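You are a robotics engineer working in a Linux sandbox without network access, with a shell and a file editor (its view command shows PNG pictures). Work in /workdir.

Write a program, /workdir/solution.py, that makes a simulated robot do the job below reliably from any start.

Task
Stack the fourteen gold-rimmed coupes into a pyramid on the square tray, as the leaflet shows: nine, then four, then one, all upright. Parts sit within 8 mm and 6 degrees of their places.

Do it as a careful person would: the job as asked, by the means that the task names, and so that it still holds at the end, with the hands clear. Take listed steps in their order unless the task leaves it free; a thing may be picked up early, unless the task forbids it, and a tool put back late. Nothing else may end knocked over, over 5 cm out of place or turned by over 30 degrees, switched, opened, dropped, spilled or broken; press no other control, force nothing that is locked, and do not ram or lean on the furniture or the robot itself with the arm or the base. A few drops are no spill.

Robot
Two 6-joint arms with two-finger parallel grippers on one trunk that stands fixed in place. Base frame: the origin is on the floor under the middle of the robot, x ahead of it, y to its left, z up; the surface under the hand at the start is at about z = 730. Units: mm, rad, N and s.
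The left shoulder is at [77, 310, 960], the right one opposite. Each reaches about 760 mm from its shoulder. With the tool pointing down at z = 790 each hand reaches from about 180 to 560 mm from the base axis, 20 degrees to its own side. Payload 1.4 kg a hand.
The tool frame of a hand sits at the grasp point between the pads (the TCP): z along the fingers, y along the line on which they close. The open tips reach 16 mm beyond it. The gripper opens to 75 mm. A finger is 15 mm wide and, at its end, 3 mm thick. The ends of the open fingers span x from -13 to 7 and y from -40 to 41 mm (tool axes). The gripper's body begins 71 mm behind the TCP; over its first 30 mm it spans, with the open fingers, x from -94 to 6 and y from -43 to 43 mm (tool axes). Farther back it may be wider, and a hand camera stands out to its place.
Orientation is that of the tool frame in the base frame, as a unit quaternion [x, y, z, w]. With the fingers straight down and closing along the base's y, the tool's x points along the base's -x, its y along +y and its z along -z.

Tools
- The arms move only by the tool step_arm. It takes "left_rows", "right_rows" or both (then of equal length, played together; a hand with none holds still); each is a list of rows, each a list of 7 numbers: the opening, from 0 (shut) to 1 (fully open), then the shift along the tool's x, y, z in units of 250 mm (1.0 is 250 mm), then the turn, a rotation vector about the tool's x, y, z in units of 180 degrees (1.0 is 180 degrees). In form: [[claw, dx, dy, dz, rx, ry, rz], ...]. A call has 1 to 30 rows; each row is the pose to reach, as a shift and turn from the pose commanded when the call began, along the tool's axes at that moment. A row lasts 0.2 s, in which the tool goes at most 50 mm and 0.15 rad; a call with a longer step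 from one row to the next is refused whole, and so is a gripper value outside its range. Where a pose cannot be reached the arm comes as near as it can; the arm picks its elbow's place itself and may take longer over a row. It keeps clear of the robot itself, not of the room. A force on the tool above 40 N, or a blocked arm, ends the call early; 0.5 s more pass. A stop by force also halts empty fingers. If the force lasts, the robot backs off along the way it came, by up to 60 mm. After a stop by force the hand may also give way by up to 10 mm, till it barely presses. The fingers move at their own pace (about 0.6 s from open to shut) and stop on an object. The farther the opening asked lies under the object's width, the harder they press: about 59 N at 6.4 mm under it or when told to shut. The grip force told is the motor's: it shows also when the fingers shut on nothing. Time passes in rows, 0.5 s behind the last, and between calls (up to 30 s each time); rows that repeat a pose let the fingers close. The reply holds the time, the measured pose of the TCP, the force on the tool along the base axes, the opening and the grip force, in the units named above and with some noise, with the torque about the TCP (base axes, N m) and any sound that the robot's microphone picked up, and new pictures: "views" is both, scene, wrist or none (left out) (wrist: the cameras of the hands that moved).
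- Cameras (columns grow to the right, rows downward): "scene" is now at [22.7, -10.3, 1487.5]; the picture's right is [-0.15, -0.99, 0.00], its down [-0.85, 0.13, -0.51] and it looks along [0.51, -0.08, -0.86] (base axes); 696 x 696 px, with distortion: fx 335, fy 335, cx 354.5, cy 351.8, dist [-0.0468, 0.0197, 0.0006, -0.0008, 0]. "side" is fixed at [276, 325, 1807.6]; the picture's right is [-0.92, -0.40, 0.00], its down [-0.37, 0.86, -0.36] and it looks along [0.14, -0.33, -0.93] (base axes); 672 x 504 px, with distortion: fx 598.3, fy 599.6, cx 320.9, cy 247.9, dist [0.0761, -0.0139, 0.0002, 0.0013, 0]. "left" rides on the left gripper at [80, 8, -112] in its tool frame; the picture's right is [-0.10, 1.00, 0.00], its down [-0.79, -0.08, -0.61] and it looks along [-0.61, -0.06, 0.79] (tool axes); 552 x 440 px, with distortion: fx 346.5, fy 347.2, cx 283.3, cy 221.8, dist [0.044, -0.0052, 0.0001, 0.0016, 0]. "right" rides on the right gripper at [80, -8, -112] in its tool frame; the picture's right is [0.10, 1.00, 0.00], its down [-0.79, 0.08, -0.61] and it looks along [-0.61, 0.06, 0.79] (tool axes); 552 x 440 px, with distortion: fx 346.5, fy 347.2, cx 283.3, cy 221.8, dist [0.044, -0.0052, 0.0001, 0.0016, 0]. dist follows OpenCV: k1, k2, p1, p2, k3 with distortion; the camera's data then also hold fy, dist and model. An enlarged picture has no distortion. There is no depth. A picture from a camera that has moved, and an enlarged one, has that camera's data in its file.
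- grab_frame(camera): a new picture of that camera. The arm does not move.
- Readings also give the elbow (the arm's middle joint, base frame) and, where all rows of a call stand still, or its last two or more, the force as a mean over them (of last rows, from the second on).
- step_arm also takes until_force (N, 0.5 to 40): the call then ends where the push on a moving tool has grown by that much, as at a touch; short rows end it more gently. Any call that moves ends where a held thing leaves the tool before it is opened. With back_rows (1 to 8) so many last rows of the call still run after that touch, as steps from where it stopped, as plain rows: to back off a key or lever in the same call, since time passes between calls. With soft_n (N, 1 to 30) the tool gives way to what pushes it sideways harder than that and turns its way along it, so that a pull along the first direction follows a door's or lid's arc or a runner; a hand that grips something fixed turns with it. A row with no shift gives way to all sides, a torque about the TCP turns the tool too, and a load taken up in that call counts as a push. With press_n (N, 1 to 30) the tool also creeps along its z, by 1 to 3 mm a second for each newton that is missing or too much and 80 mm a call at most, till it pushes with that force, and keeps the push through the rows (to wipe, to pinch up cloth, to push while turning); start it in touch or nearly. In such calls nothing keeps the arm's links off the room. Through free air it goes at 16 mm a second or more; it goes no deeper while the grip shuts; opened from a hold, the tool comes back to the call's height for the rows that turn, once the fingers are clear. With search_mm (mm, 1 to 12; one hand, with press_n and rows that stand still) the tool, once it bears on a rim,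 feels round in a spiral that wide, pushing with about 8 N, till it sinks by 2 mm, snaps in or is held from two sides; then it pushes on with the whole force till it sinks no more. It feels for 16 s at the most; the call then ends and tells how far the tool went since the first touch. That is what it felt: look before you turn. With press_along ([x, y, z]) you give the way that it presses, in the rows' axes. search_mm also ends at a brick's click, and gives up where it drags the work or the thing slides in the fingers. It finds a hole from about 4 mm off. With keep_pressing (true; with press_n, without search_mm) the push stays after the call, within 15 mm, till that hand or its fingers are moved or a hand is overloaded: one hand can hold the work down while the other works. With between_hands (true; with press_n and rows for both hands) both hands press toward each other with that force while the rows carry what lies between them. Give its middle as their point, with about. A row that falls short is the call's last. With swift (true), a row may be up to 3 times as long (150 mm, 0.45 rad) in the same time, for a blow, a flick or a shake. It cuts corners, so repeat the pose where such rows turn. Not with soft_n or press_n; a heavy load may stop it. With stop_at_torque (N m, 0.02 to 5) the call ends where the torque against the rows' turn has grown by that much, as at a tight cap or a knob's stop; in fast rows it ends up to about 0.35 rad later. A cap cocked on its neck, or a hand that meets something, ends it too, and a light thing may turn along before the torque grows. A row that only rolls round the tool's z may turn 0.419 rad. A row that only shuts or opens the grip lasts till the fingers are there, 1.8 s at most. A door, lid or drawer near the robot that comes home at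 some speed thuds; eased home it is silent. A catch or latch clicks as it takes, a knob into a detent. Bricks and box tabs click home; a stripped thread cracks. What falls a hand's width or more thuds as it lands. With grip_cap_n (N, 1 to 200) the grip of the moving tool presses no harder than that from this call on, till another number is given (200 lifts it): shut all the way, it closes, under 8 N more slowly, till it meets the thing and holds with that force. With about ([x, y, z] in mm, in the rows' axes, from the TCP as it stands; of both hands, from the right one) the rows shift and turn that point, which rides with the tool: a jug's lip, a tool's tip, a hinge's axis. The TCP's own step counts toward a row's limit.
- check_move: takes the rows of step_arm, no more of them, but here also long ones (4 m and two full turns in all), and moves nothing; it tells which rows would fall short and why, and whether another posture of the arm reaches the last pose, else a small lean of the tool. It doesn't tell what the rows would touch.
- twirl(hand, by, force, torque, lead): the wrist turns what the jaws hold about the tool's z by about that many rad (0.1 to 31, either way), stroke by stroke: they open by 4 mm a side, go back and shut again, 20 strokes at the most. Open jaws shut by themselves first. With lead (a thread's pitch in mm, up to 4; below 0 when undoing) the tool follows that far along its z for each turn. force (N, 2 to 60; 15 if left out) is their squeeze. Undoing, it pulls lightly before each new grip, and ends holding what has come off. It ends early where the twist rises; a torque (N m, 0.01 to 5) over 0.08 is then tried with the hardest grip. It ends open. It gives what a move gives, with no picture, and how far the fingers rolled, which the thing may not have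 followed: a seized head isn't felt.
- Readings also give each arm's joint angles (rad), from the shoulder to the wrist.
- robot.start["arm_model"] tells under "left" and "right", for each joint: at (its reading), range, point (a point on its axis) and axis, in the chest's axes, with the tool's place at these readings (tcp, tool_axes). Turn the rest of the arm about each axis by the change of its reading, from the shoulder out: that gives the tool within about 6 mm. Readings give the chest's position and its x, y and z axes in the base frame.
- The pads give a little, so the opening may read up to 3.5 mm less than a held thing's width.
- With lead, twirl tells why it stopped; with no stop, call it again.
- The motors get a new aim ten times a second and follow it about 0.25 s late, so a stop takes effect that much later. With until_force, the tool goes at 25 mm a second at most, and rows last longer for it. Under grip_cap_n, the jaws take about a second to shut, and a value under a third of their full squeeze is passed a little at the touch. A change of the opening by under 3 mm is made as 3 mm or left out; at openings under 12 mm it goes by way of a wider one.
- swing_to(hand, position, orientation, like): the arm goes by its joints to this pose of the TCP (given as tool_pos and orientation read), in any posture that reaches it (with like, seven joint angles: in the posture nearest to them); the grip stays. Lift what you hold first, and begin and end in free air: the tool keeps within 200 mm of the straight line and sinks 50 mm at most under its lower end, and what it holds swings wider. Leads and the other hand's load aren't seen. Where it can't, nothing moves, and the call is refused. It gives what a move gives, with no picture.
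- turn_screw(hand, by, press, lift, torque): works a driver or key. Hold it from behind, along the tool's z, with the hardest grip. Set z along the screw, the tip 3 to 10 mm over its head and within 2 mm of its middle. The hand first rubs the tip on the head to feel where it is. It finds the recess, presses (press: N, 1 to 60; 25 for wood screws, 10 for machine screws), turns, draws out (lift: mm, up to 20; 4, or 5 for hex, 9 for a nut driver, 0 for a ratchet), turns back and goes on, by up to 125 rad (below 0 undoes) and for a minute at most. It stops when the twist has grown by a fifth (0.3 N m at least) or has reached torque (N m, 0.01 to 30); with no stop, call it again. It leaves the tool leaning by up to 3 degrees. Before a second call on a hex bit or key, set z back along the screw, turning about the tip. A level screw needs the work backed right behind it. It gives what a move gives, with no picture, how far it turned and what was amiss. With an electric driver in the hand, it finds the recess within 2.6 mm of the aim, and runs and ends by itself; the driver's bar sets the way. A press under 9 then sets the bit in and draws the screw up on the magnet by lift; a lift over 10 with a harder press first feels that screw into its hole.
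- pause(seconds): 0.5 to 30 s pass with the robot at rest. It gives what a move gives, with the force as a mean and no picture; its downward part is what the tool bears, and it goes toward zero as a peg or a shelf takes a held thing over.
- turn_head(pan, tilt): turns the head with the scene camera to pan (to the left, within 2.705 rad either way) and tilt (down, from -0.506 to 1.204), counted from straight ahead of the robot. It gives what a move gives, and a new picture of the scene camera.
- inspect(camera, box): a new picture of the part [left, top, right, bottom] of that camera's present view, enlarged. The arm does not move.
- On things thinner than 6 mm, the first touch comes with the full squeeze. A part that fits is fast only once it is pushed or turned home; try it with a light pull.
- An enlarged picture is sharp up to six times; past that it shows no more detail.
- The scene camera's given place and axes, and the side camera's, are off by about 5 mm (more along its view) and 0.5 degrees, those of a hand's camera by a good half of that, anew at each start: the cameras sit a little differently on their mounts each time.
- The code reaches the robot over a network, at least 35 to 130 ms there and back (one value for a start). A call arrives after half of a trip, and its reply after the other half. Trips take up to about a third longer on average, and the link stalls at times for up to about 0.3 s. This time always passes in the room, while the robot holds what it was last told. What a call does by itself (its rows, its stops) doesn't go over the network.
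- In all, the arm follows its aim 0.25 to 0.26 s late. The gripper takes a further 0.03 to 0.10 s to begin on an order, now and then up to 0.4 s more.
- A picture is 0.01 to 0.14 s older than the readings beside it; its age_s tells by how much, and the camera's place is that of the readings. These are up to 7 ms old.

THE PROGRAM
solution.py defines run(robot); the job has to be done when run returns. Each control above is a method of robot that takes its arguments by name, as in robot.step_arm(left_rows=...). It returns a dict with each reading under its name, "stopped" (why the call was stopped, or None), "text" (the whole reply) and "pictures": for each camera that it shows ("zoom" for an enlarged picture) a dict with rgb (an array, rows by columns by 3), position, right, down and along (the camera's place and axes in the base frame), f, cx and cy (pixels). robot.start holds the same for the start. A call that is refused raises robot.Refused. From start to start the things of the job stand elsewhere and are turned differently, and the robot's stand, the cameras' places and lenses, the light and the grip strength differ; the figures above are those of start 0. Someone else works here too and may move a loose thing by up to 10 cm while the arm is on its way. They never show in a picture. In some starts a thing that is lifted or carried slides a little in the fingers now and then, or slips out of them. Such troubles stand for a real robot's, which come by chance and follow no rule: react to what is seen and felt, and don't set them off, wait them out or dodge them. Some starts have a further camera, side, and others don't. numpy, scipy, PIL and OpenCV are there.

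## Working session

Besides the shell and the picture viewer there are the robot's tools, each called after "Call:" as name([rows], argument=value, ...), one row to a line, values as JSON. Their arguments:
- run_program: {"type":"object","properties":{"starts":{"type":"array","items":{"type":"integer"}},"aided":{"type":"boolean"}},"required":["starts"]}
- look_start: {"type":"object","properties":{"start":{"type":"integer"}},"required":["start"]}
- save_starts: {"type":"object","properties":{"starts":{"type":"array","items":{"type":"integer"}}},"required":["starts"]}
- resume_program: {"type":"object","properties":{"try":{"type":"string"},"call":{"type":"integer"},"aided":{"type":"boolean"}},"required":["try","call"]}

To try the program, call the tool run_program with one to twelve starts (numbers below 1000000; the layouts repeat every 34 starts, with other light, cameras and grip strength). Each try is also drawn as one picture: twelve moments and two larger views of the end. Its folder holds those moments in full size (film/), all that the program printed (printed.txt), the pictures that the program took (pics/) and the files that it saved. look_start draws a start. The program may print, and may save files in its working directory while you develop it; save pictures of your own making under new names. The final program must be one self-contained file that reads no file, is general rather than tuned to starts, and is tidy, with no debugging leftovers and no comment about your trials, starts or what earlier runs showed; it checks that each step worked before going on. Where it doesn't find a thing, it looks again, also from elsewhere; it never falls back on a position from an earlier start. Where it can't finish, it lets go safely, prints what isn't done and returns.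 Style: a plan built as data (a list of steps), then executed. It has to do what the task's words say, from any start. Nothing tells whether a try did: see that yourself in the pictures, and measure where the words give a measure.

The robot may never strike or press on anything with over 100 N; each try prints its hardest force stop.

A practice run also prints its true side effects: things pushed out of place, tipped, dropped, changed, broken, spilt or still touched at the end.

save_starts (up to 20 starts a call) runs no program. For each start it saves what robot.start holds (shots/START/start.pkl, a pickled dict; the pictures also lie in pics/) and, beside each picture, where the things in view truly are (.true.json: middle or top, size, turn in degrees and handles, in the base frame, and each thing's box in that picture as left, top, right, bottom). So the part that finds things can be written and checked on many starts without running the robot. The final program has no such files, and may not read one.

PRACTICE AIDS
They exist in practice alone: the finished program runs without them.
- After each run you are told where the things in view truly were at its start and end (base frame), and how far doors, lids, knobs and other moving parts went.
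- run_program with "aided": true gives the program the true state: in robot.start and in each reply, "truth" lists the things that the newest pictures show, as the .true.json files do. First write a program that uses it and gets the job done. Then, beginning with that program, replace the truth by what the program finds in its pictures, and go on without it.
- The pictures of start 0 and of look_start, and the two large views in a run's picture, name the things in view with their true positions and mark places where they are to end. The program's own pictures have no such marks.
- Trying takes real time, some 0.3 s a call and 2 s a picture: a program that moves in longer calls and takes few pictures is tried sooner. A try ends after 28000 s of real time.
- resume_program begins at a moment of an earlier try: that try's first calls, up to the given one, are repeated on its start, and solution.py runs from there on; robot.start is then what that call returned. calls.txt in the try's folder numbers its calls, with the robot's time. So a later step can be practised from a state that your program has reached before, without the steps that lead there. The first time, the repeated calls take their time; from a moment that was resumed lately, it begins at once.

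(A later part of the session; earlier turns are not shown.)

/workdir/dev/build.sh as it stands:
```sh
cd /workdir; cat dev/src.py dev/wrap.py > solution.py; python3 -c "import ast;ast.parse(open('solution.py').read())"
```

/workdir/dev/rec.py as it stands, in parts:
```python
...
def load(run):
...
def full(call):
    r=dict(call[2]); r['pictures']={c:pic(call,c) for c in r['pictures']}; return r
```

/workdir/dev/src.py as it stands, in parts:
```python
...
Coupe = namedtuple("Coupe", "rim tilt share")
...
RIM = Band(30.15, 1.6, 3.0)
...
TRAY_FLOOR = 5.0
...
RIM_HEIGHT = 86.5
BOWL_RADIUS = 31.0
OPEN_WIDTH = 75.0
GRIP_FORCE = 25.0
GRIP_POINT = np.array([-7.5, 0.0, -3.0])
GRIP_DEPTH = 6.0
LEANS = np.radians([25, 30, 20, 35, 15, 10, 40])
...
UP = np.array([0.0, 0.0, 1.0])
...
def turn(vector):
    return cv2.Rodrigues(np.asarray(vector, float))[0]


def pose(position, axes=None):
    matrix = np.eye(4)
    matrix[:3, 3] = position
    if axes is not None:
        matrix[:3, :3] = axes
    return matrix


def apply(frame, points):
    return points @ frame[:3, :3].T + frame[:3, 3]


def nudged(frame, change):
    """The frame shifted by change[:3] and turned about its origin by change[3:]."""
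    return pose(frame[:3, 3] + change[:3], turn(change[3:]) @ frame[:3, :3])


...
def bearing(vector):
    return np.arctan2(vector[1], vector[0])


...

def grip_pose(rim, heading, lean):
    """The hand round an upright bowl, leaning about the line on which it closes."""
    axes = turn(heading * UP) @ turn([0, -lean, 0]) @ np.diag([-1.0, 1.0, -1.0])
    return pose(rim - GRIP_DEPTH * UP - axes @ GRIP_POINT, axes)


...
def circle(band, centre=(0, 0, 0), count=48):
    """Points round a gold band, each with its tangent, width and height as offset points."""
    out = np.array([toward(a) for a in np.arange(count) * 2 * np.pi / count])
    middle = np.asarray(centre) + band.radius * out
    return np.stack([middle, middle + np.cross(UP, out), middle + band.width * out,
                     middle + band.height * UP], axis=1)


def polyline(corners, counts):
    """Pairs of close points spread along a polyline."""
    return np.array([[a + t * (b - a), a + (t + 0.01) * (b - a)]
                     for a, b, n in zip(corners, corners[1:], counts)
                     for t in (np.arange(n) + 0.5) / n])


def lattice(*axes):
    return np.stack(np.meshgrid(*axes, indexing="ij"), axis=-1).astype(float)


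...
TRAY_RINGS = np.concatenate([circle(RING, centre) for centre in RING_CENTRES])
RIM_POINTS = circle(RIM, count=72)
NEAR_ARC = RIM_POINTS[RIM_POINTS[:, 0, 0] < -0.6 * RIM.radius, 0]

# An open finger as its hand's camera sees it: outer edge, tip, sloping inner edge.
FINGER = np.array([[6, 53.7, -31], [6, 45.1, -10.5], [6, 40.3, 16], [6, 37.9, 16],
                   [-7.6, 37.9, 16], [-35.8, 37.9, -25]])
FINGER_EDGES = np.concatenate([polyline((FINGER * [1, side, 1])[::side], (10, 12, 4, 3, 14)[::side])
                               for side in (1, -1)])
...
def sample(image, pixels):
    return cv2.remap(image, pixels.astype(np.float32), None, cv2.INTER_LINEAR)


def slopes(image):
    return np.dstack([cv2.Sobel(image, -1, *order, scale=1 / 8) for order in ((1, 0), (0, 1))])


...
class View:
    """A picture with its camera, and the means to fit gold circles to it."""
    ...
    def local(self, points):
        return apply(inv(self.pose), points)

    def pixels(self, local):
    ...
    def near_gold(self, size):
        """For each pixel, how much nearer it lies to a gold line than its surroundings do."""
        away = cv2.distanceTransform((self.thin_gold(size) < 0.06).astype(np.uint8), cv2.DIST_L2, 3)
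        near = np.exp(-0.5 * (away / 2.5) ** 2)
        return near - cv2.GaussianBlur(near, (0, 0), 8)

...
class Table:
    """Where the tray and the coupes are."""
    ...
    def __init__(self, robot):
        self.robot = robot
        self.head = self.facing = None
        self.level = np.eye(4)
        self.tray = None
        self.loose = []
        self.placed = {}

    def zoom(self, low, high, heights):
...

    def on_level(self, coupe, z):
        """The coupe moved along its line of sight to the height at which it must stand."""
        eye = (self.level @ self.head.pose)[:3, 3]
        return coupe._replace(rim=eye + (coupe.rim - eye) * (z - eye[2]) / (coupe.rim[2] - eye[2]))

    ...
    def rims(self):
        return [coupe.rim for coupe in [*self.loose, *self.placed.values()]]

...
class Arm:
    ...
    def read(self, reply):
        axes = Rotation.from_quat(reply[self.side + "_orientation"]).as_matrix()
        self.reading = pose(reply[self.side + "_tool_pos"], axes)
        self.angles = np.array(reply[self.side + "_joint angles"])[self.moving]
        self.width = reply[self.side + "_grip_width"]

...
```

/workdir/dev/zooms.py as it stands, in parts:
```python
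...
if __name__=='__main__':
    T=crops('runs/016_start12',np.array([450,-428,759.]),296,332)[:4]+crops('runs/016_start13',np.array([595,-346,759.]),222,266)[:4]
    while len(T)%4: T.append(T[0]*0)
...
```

```bash
cd /workdir && python - <<'E'
s=open('dev/src.py').read()
def rep(a,b,n=1):
    global s
    assert s.count(a)==n,(a,s.count(a)); s=s.replace(a,b)
rep('BOWL_RADIUS = 31.0\n','BOWL_RADIUS = 31.0\nFOOT_RADIUS = 26.0\nLYING_TILT = np.radians(86)\nTRAY_HALF = 118.0\n')
rep('''def grip_pose(rim, heading, lean):''','''def lying(rim, heading):
    """A coupe on its side, with its mouth toward the heading."""
    return pose(rim, turn(heading * UP) @ turn([0, LYING_TILT, 0]))


def grip_pose(rim, heading, lean):''')
rep('''NEAR_ARC = RIM_POINTS[RIM_POINTS[:, 0, 0] < -0.6 * RIM.radius, 0]
''','''NEAR_ARC = RIM_POINTS[RIM_POINTS[:, 0, 0] < -0.6 * RIM.radius, 0]
STEM_POINTS = np.outer(np.linspace(-84, -34, 24), UP)
FOOT_POINTS = RIM_POINTS[::3, 0] * FOOT_RADIUS / RIM.radius - (RIM_HEIGHT - 1) * UP
TRAY_EDGE = polyline(np.array([[1, 1, 0], [1, -1, 0], [-1, -1, 0], [-1, 1, 0], [1, 1, 0]])
                     * (TRAY_HALF - 2) + 4 * UP, [80] * 4)[:, 0]
''')
rep('''    def on_level(self, coupe, z):''','''    def stray_gold(self, view, low, high):
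        """The poses at which gold that belongs to nothing known looks most like a lying rim."""
        near = view.near_gold(11)
        known = [(RIM_POINTS[:, 0] + rim, 4) for rim in self.rims()]
        known += [(apply(coupe, RIM_POINTS[:, 0]), 4) for coupe in self.fallen]
        known += [(apply(self.tray, TRAY_RINGS[:, 0]), 3), (apply(self.tray, TRAY_EDGE), 9)]
        for points, width in known:
            for spot in np.rint(view.pixels(view.local(points))).astype(int).tolist():
                cv2.circle(near, spot, width, 0, -1)
        grid = lattice(np.arange(low[0], high[0], 3), np.arange(low[1], high[1], 3),
                       (self.lying_level(),)).reshape(-1, 3)
        probes = np.vstack([RIM_POINTS[::4, 0], [[0, -42, 0], [0, 42, 0]]])
        weights = np.r_[np.full(18, 1 / 18), -0.4, -0.4]
        trials = []
        for heading in np.arange(0, np.pi, 0.1):
            points = grid[:, None] + probes @ (turn(heading * UP) @ turn([0, np.pi / 2, 0])).T
            score = np.maximum(sample(near, view.pixels(view.local(points))), 0) @ weights
            trials.append((score.max(), grid[score.argmax()], heading))
        trials.sort(key=lambda trial: -trial[0])
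        return [(score, rim, heading) for k, (score, rim, heading) in enumerate(trials)
                if score > 0.2 and all(norm(rim - other[1]) > 15 for other in trials[:k])][:4]

    @staticmethod
    def fit_fallen(view, rim, heading):
        """A lying coupe fitted near a guess, or None. Its stem and foot tell which way it points."""
        edges = norm(slopes(cv2.GaussianBlur(np.log(view.rgb.mean(axis=2) + 10), (0, 0), 1)), axis=2)
        edges = np.minimum(cv2.dilate(edges, np.ones((5, 5))) / 0.05, 1)
        trials = []
        for guess in (lying(rim, heading), lying(rim, heading + np.pi)):
            fit = view.fit(lambda x: view.local(apply(nudged(guess, x), RIM_POINTS)),
                           [5, 5, 2, 0.02, 0.02, 0.15], reach=7)
            coupe = nudged(guess, fit.x)
            glass = [sample(edges, view.pixels(view.local(apply(coupe, points)))[None]).mean()
                     for points in (STEM_POINTS, FOOT_POINTS)]
            trials.append((np.mean(glass), fit.hits / len(RIM_POINTS), coupe))
        return trials

    def lying_level(self):
        return self.tray[2, 3] - TRAY_FLOOR + BOWL_RADIUS

    def on_level(self, coupe, z):''')
rep('''        self.loose = []
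''','''        self.loose = []
        self.fallen = []
''')
open('dev/src.py','w').write(s)
E
cat > dev/f1.py <<'E'
import sys,glob,pickle,time; sys.path.insert(0,'dev')
from src import *
np.set_printoptions(precision=1,suppress=True,linewidth=200)
S=[]
for r,ks in (('016_start12',(298,308,316)),('016_start13',(224,236,246,528,538,546)),('015_start18',(206,218,228,269,437,471)),('015_start20',(201,213,223,260,588,599,607))):
    S+=[o for o in pickle.load(open(f'runs/{r}/tabs.pkl','rb')) if o['k'] in ks]
tiles=[]
for o in S[int(sys.argv[1])::2]:
    T=Table(None); T.tray,T.level=o['tray'],o['level']; T.loose=[Coupe(r,0,1) for r in o['rims']]
    tile=(T.HIGH-T.LOW)/(2,3); t=time.time(); print(o['run'],o['k'],len(o['rims']))
    best=None
    for index,p in zip(itertools.product(range(2),range(3)),o['pics']):
        p=dict(p); p['rgb']=cv2.imread(p['file'])[...,::-1].copy(); v=View(p,T.level)
        for sc,rim,h in T.stray_gold(v,T.LOW+tile*index,T.LOW+tile*index+tile):
            tr=sorted(T.fit_fallen(v,rim,h),key=lambda x:-x[0]); c=tr[0][2]
            print(f'   {sc:.2f}',rim,f'glass {tr[0][0]:.2f} {tr[1][0]:.2f} share {tr[0][1]:.2f} {tr[1][1]:.2f}',c[:3,3],round(np.degrees(bearing(c[:,2]))))
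            if best is None or tr[0][1]+sc>best[0]: best=(tr[0][1]+sc,v,c)
    if best:
        _,v,c=best; P=apply(c,-40*UP); p=v.pixels(v.local(P)); s=125/(85*v.focal[0]/v.local(P)[2]); M=np.array([[s,0,125-s*p[0]],[0,s,125-s*p[1]]])
        im=cv2.warpAffine(v.rgb[...,::-1].astype(np.uint8),M,(250,250))
        for q in v.pixels(v.local(apply(c,np.vstack([RIM_POINTS[::6,0],STEM_POINTS[::8],FOOT_POINTS[::3]])))): cv2.circle(im,np.rint(q*s+M[:,2]).astype(int).tolist(),1,(0,255,0),-1)
        cv2.putText(im,f"{o['run'][5:]}:{o['k']}",(2,12),0,.45,(0,255,255)); tiles.append(im)
print(time.time()-t)
while len(tiles)%6: tiles.append(tiles[0]*0)
cv2.imwrite(f'dev/o{sys.argv[1]}.png',np.vstack([np.hstack(tiles[i:i+6]) for i in range(0,len(tiles),6)]))
E
(python dev/f1.py 0 > dev/a0.txt & python dev/f1.py 1 > dev/a1.txt; wait; cat dev/a0.txt dev/a1.txt | awk '!/glass/ || $1>0.27'); python -c "
import cv2,numpy as np; cv2.imwrite('dev/o.png',np.vstack([cv2.imread(f'dev/o{k}.png') for k in (0,1)]))"
```

```text
runs/016_start12 298 13
   0.46 [ 429.  -456.   759.2] glass 1.00 0.15 share 0.79 0.54 [ 428.9 -456.1  759.2] -119
   0.34 [ 728.  -234.   759.2] glass 1.00 0.36 share 0.28 0.71 [ 735.5 -238.1  760.5] 77
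   0.31 [ 671.  -306.   759.2] glass 0.99 0.14 share 0.83 0.25 [ 671.  -308.1  759.3] -107
   0.31 [ 674.  -225.   759.2] glass 0.99 0.33 share 0.42 0.83 [ 678.2 -226.   759.8] 81
   0.29 [ 671.  -166.   759.2] glass 0.69 0.45 share 0.26 0.29 [ 674.6 -169.2  759.8] 176
   0.28 [ 674.  -220.   759.2] glass 0.95 0.90 share 0.82 0.18 [ 673.4 -220.7  759.1] -102
runs/016_start12 316 13
   0.50 [ 432.  -456.   759.2] glass 1.00 0.11 share 0.65 0.43 [ 430.8 -455.9  759. ] -118
   0.37 [ 716.  -228.   759.2] glass 1.00 0.80 share 1.00 0.90 [ 712.8 -227.2  758.6] 79
   0.35 [ 674.  -306.   759.2] glass 0.99 0.14 share 0.85 0.12 [ 673.5 -307.5  759.2] -105
   0.34 [ 677.  -220.   759.2] glass 0.98 0.89 share 0.83 0.28 [ 676.9 -220.3  759.2] -101
   0.29 [ 701.  -214.   759.2] glass 0.92 0.59 share 0.29 0.22 [ 697.4 -209.7  758.5] 52
   0.29 [ 674.  -163.   759.2] glass 0.69 0.49 share 0.31 0.31 [ 677.  -168.2  759.7] 176
runs/016_start13 236 13
   0.29 [ 713.  -187.   762.8] glass 0.98 0.98 share 0.40 0.28 [ 716.8 -185.5  763.3] -92
   0.29 [ 770.  -190.   762.8] glass 0.91 0.75 share 0.22 0.72 [ 775.3 -195.2  763.8] 81
   0.28 [ 737.  -175.   762.8] glass 0.81 0.49 share 0.26 0.24 [ 737.8 -174.8  762.8] 64
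   0.28 [ 707.  -127.   762.8] glass 0.73 0.46 share 0.29 0.31 [ 709.  -130.3  763.1] -178
runs/016_start13 528 13
   0.46 [ 587.  -390.   762.8] glass 0.98 0.14 share 1.00 0.74 [ 588.5 -391.3  762.6] -91
   0.31 [ 713.  -264.   762.8] glass 0.97 0.17 share 0.79 0.18 [ 713.2 -265.2  762.9] -103
   0.28 [ 707.  -243.   762.8] glass 0.84 0.39 share 0.38 0.39 [ 709.  -239.1  762.8] -159
   0.32 [ 767.  -187.   762.8] glass 0.99 0.77 share 0.22 0.72 [ 773.  -191.   763.8] 81
   0.29 [ 704.  -124.   762.8] glass 0.72 0.69 share 0.31 0.26 [ 704.8 -125.1  762.9] 0
   0.28 [ 743.  -175.   762.8] glass 0.93 0.71 share 0.32 0.18 [ 743.1 -174.4  762.7] 69
   0.28 [ 692.  -112.   762.8] glass 0.79 0.76 share 0.25 0.31 [ 688.9 -110.7  762.2] -177
runs/016_start13 546 13
   0.49 [ 590.  -390.   762.8] glass 0.96 0.15 share 0.97 0.69 [ 589.2 -389.6  762.2] -91
   0.32 [ 713.  -261.   762.8] glass 0.94 0.15 share 0.78 0.18 [ 713.2 -262.7  762.9] -101
   0.35 [ 758.  -181.   762.8] glass 0.97 0.82 share 0.21 0.83 [ 762.6 -183.3  763.5] 83
   0.30 [ 704.  -121.   762.8] glass 0.72 0.59 share 0.26 0.31 [ 708.6 -124.8  763.4] -178
   0.29 [ 737.  -169.   762.8] glass 0.93 0.71 share 0.31 0.21 [ 741.6 -170.2  763.3] 68
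runs/015_start18 218 13
   0.30 [ 683.  -267.   768.2] glass 0.71 0.29 share 0.29 0.35 [ 684.4 -266.6  768.7] -73
   0.28 [ 716.  -285.   768.2] glass 0.78 0.41 share 0.28 0.17 [ 714.5 -283.9  767.9] -120
   0.28 [ 734.  -234.   768.2] glass 0.80 0.59 share 0.33 0.24 [ 736.2 -232.3  768.2] -6
   0.30 [ 734.  -208.   768.2] glass 0.76 0.65 share 0.72 0.19 [ 734.7 -206.2  768.2] -101
runs/015_start18 269 13
   0.30 [ 686.  -282.   768.2] glass 1.00 0.50 share 0.86 0.28 [ 685.8 -284.4  768.3] -105
   0.28 [ 671.  -255.   768.2] glass 0.87 0.42 share 0.36 0.38 [ 676.9 -255.7  768.9] -164
   0.34 [ 728.  -205.   768.2] glass 0.98 0.82 share 0.14 0.83 [ 732.4 -207.8  768.9] 79
   0.30 [ 686.  -199.   768.2] glass 0.97 0.92 share 0.89 0.28 [ 686.5 -197.6  768.2] -100
   0.29 [ 746.  -211.   768.2] glass 0.91 0.68 share 0.31 0.64 [ 750.6 -213.4  769. ] 80
   0.28 [ 710.  -193.   768.2] glass 0.93 0.74 share 0.32 0.19 [ 713.7 -193.7  768.7] 67
runs/015_start18 471 13
   0.28 [ 683.  -279.   768.2] glass 0.98 0.52 share 0.39 0.19 [ 685.6 -280.2  768.6] -100
   0.30 [ 734.  -208.   768.2] glass 0.76 0.61 share 0.74 0.21 [ 734.7 -206.2  768.2] -101
runs/015_start20 213 13
   0.45 [468. 200. 754.] glass 0.83 0.18 share 1.00 1.00 [471.2 199.9 753.8] 153
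   0.29 [ 776. -246.  754.] glass 0.93 0.41 share 0.12 0.74 [ 777.7 -248.1  754.4] 75
   0.49 [470. 200. 754.] glass 0.83 0.19 share 1.00 1.00 [471.1 199.8 753.7] 153
   0.28 [ 719. -178.  754.] glass 0.75 0.64 share 0.25 0.29 [ 721.6 -180.6  754.5] 177
runs/015_start20 260 13
   0.42 [468. 200. 754.] glass 0.83 0.20 share 1.00 1.00 [471.7 200.7 753.9] 153
   0.33 [ 716. -315.  754.] glass 0.97 0.30 share 0.82 0.31 [ 715.3 -317.   754. ] -107
   0.32 [ 776. -243.  754.] glass 0.99 0.39 share 0.18 0.74 [ 780.8 -246.5  754.9] 77
   0.29 [ 719. -234.  754.] glass 1.00 0.35 share 0.42 0.83 [ 724.1 -235.3  754.8] 82
   0.29 [ 746. -225.  754.] glass 0.88 0.33 share 0.28 0.25 [ 748.3 -226.2  754.3] 61
   0.47 [470. 200. 754.] glass 0.83 0.19 share 1.00 1.00 [471.8 200.6 753.7] 153
   0.28 [731.  44. 754.] glass 0.86 0.36 share 0.17 0.24 [730.2  47.9 753.9] 74
runs/015_start20 599 13
   0.44 [399. 131. 754.] glass 0.91 0.16 share 0.93 0.90 [399.3 131.6 753.7] 131
   0.30 [ 713. -315.  754.] glass 0.93 0.20 share 0.79 0.24 [ 712.  -317.6  754.1] -108
   0.30 [ 776. -246.  754.] glass 0.93 0.40 share 0.14 0.74 [ 777.7 -248.4  754.4] 75
3.6964643001556396
runs/016_start12 308 13
   0.43 [ 426.  -456.   759.2] glass 1.00 0.12 share 0.81 0.61 [ 426.9 -456.6  759.2] -119
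   0.32 [ 668.  -306.   759.2] glass 0.96 0.13 share 0.83 0.26 [ 667.2 -309.1  759.3] -108
   0.28 [ 695.  -217.   759.2] glass 0.62 0.53 share 0.28 0.24 [ 699.4 -219.1  759.8] 61
   0.28 [ 671.  -169.   759.2] glass 0.69 0.45 share 0.25 0.29 [ 673.  -171.   759.5] 176
runs/016_start13 224 13
   0.30 [ 719.  -264.   762.8] glass 1.00 0.15 share 0.88 0.29 [ 718.3 -266.4  762.8] -102
   0.31 [ 767.  -187.   762.8] glass 0.98 0.77 share 0.18 0.72 [ 773.1 -190.5  763.8] 81
   0.29 [ 737.  -172.   762.8] glass 0.94 0.53 share 0.29 0.22 [ 739.9 -173.3  763.1] 67
   0.29 [ 704.  -124.   762.8] glass 0.69 0.49 share 0.26 0.33 [ 708.2 -127.6  763.4] -179
   0.28 [ 713.  -184.   762.8] glass 1.00 0.97 share 0.40 0.40 [ 716.5 -183.3  763.3] -90
runs/016_start13 246 13
   0.30 [ 719.  -261.   762.8] glass 1.00 0.16 share 0.86 0.36 [ 718.8 -263.8  762.9] -101
   0.29 [ 476.  -384.   762.8] glass 0.65 0.22 share 0.18 0.25 [ 476.8 -384.6  762.8] -55
   0.34 [ 731.  -178.   762.8] glass 0.99 0.91 share 1.00 1.00 [ 731.1 -178.2  762.8] -96
   0.32 [ 770.  -184.   762.8] glass 1.00 0.77 share 0.22 0.69 [ 774.3 -186.4  763.5] 82
   0.29 [ 707.  -121.   762.8] glass 0.72 0.49 share 0.26 0.35 [ 709.1 -124.3  763. ] -180
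   0.29 [ 692.  -109.   762.8] glass 0.79 0.66 share 0.25 0.31 [ 689.6 -108.9  762.4] -177
runs/016_start13 538 13
   0.47 [ 590.  -393.   762.8] glass 0.99 0.14 share 0.94 0.74 [ 589.  -393.5  762.3] -91
   0.28 [ 713.  -267.   762.8] glass 0.81 0.16 share 0.79 0.12 [ 712.8 -267.4  762.8] -104
   0.29 [ 752.  -187.   762.8] glass 0.99 0.79 share 0.99 1.00 [ 750.7 -187.1  762.5] 81
   0.29 [ 713.  -187.   762.8] glass 0.98 0.98 share 0.42 0.28 [ 716.9 -185.5  763.3] -92
   0.28 [ 737.  -175.   762.8] glass 0.85 0.50 share 0.28 0.22 [ 739.6 -176.   763.2] 67
   0.28 [ 704.  -124.   762.8] glass 0.72 0.67 share 0.25 0.31 [ 708.3 -128.   763.5] 177
runs/015_start18 206 13
   0.33 [ 683.  -282.   768.2] glass 0.99 0.47 share 0.83 0.28 [ 684.5 -284.2  768.5] -104
   0.35 [ 728.  -205.   768.2] glass 0.97 0.82 share 0.14 0.83 [ 732.6 -207.6  769. ] 80
   0.30 [ 686.  -199.   768.2] glass 0.98 0.92 share 0.89 0.22 [ 686.2 -197.6  768.1] -100
   0.29 [680.   77.  768.2] glass 0.95 0.46 share 0.17 0.22 [678.3  82.1 768. ] 76
   0.28 [ 707.  -190.   768.2] glass 0.92 0.60 share 0.28 0.24 [ 701.8 -184.9  767.2] 51
runs/015_start18 228 13
   0.33 [ 686.  -282.   768.2] glass 0.98 0.50 share 0.79 0.31 [ 685.1 -285.5  768.2] -103
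   0.32 [ 710.  -202.   768.2] glass 0.92 0.89 share 1.00 0.99 [ 710.2 -202.1  768.2] -98
   0.29 [ 749.  -211.   768.2] glass 0.90 0.69 share 0.29 0.62 [ 756.2 -213.   769.3] 80
   0.29 [ 734.  -208.   768.2] glass 0.99 0.80 share 0.21 0.76 [ 739.6 -209.2  769. ] 81
   0.29 [ 686.  -199.   768.2] glass 0.98 0.93 share 0.83 0.19 [ 686.1 -198.5  768.2] -98
runs/015_start18 437 13
   0.34 [ 683.  -282.   768.2] glass 0.99 0.51 share 0.83 0.28 [ 684.4 -284.1  768.5] -105
   0.28 [ 674.  -258.   768.2] glass 0.81 0.42 share 0.26 0.38 [ 676.4 -257.   768.4] -160
   0.31 [ 734.  -205.   768.2] glass 0.99 0.80 share 0.18 0.75 [ 734.3 -207.8  768.4] 77
   0.28 [ 707.  -190.   768.2] glass 0.93 0.59 share 0.29 0.24 [ 701.8 -184.9  767.2] 51
runs/015_start20 201 13
   0.42 [468. 200. 754.] glass 0.83 0.18 share 1.00 1.00 [471.7 200.7 754. ] 153
   0.34 [ 776. -243.  754.] glass 1.00 0.37 share 0.25 0.72 [ 781.5 -247.1  755.1] 77
   0.33 [ 755. -237.  754.] glass 1.00 0.35 share 1.00 1.00 [ 756.9 -238.1  754.3] 78
   0.32 [ 716. -315.  754.] glass 0.98 0.34 share 0.81 0.26 [ 715.5 -317.1  754.1] -106
   0.31 [ 719. -234.  754.] glass 1.00 0.33 share 0.44 0.81 [ 723.7 -235.3  754.7] 82
   0.46 [470. 200. 754.] glass 0.80 0.19 share 1.00 1.00 [471.7 200.6 753.7] 153
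   0.28 [ 719. -175.  754.] glass 0.76 0.59 share 0.28 0.33 [ 721.4 -178.5  754.5] 176
runs/015_start20 223 13
   0.38 [468. 200. 754.] glass 0.85 0.19 share 1.00 1.00 [472.5 201.1 754.1] 153
   0.34 [ 716. -315.  754.] glass 0.97 0.33 share 0.81 0.12 [ 715.9 -316.3  754.1] -105
   0.33 [ 719. -228.  754.] glass 0.96 0.93 share 0.47 0.81 [ 720.5 -228.8  754.3] 79
   0.30 [ 782. -243.  754.] glass 0.98 0.76 share 0.28 0.67 [ 786.6 -245.3  754.8] 77
   0.28 [ 746. -222.  754.] glass 0.92 0.61 share 0.29 0.24 [ 740.8 -216.9  753.1] 48
   0.46 [473. 200. 754.] glass 0.80 0.18 share 1.00 1.00 [472.7 201.1 753.5] 153
   0.29 [ 719. -172.  754.] glass 0.79 0.62 share 0.24 0.35 [ 721.4 -175.9  754.4] 174
runs/015_start20 588 13
   0.42 [399. 131. 754.] glass 0.91 0.17 share 0.89 0.90 [399.6 132.4 753.9] 131
   0.32 [ 764. -240.  754.] glass 0.99 0.38 share 0.25 0.86 [ 762.2 -239.8  753.7] 77
   0.32 [ 716. -315.  754.] glass 0.97 0.22 share 0.81 0.29 [ 715.3 -317.   754.1] -107
   0.30 [ 719. -234.  754.] glass 0.99 0.35 share 0.40 0.83 [ 722.9 -235.   754.6] 82
   0.29 [ 746. -225.  754.] glass 0.93 0.33 share 0.28 0.22 [ 746.7 -224.2  754. ] 57
   0.28 [ 719. -175.  754.] glass 0.75 0.73 share 0.31 0.28 [ 718.2 -176.2  753.9] -5
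runs/015_start20 607 13
   0.41 [399. 131. 754.] glass 0.91 0.17 share 0.86 0.85 [400.2 132.9 754.1] 131
   0.32 [ 770. -240.  754.] glass 0.98 0.81 share 0.19 0.78 [ 773.9 -241.2  754.7] 78
   0.31 [ 713. -312.  754.] glass 0.98 0.22 share 0.76 0.24 [ 712.4 -315.1  754.1] -105
   0.29 [ 749. -225.  754.] glass 0.93 0.73 share 0.31 0.22 [ 750.8 -225.1  754.1] 62
   0.28 [ 719. -172.  754.] glass 0.75 0.69 share 0.29 0.29 [ 722.2 -177.9  754.6] 177
3.7657129764556885/workdir/dev/src.py:316: RuntimeWarning: overflow encountered in square
  near = np.exp(-0.5 * (away / 2.5) ** 2)
/workdir/dev/src.py:316: RuntimeWarning: overflow encountered in square
  near = np.exp(-0.5 * (away / 2.5) ** 2)
```

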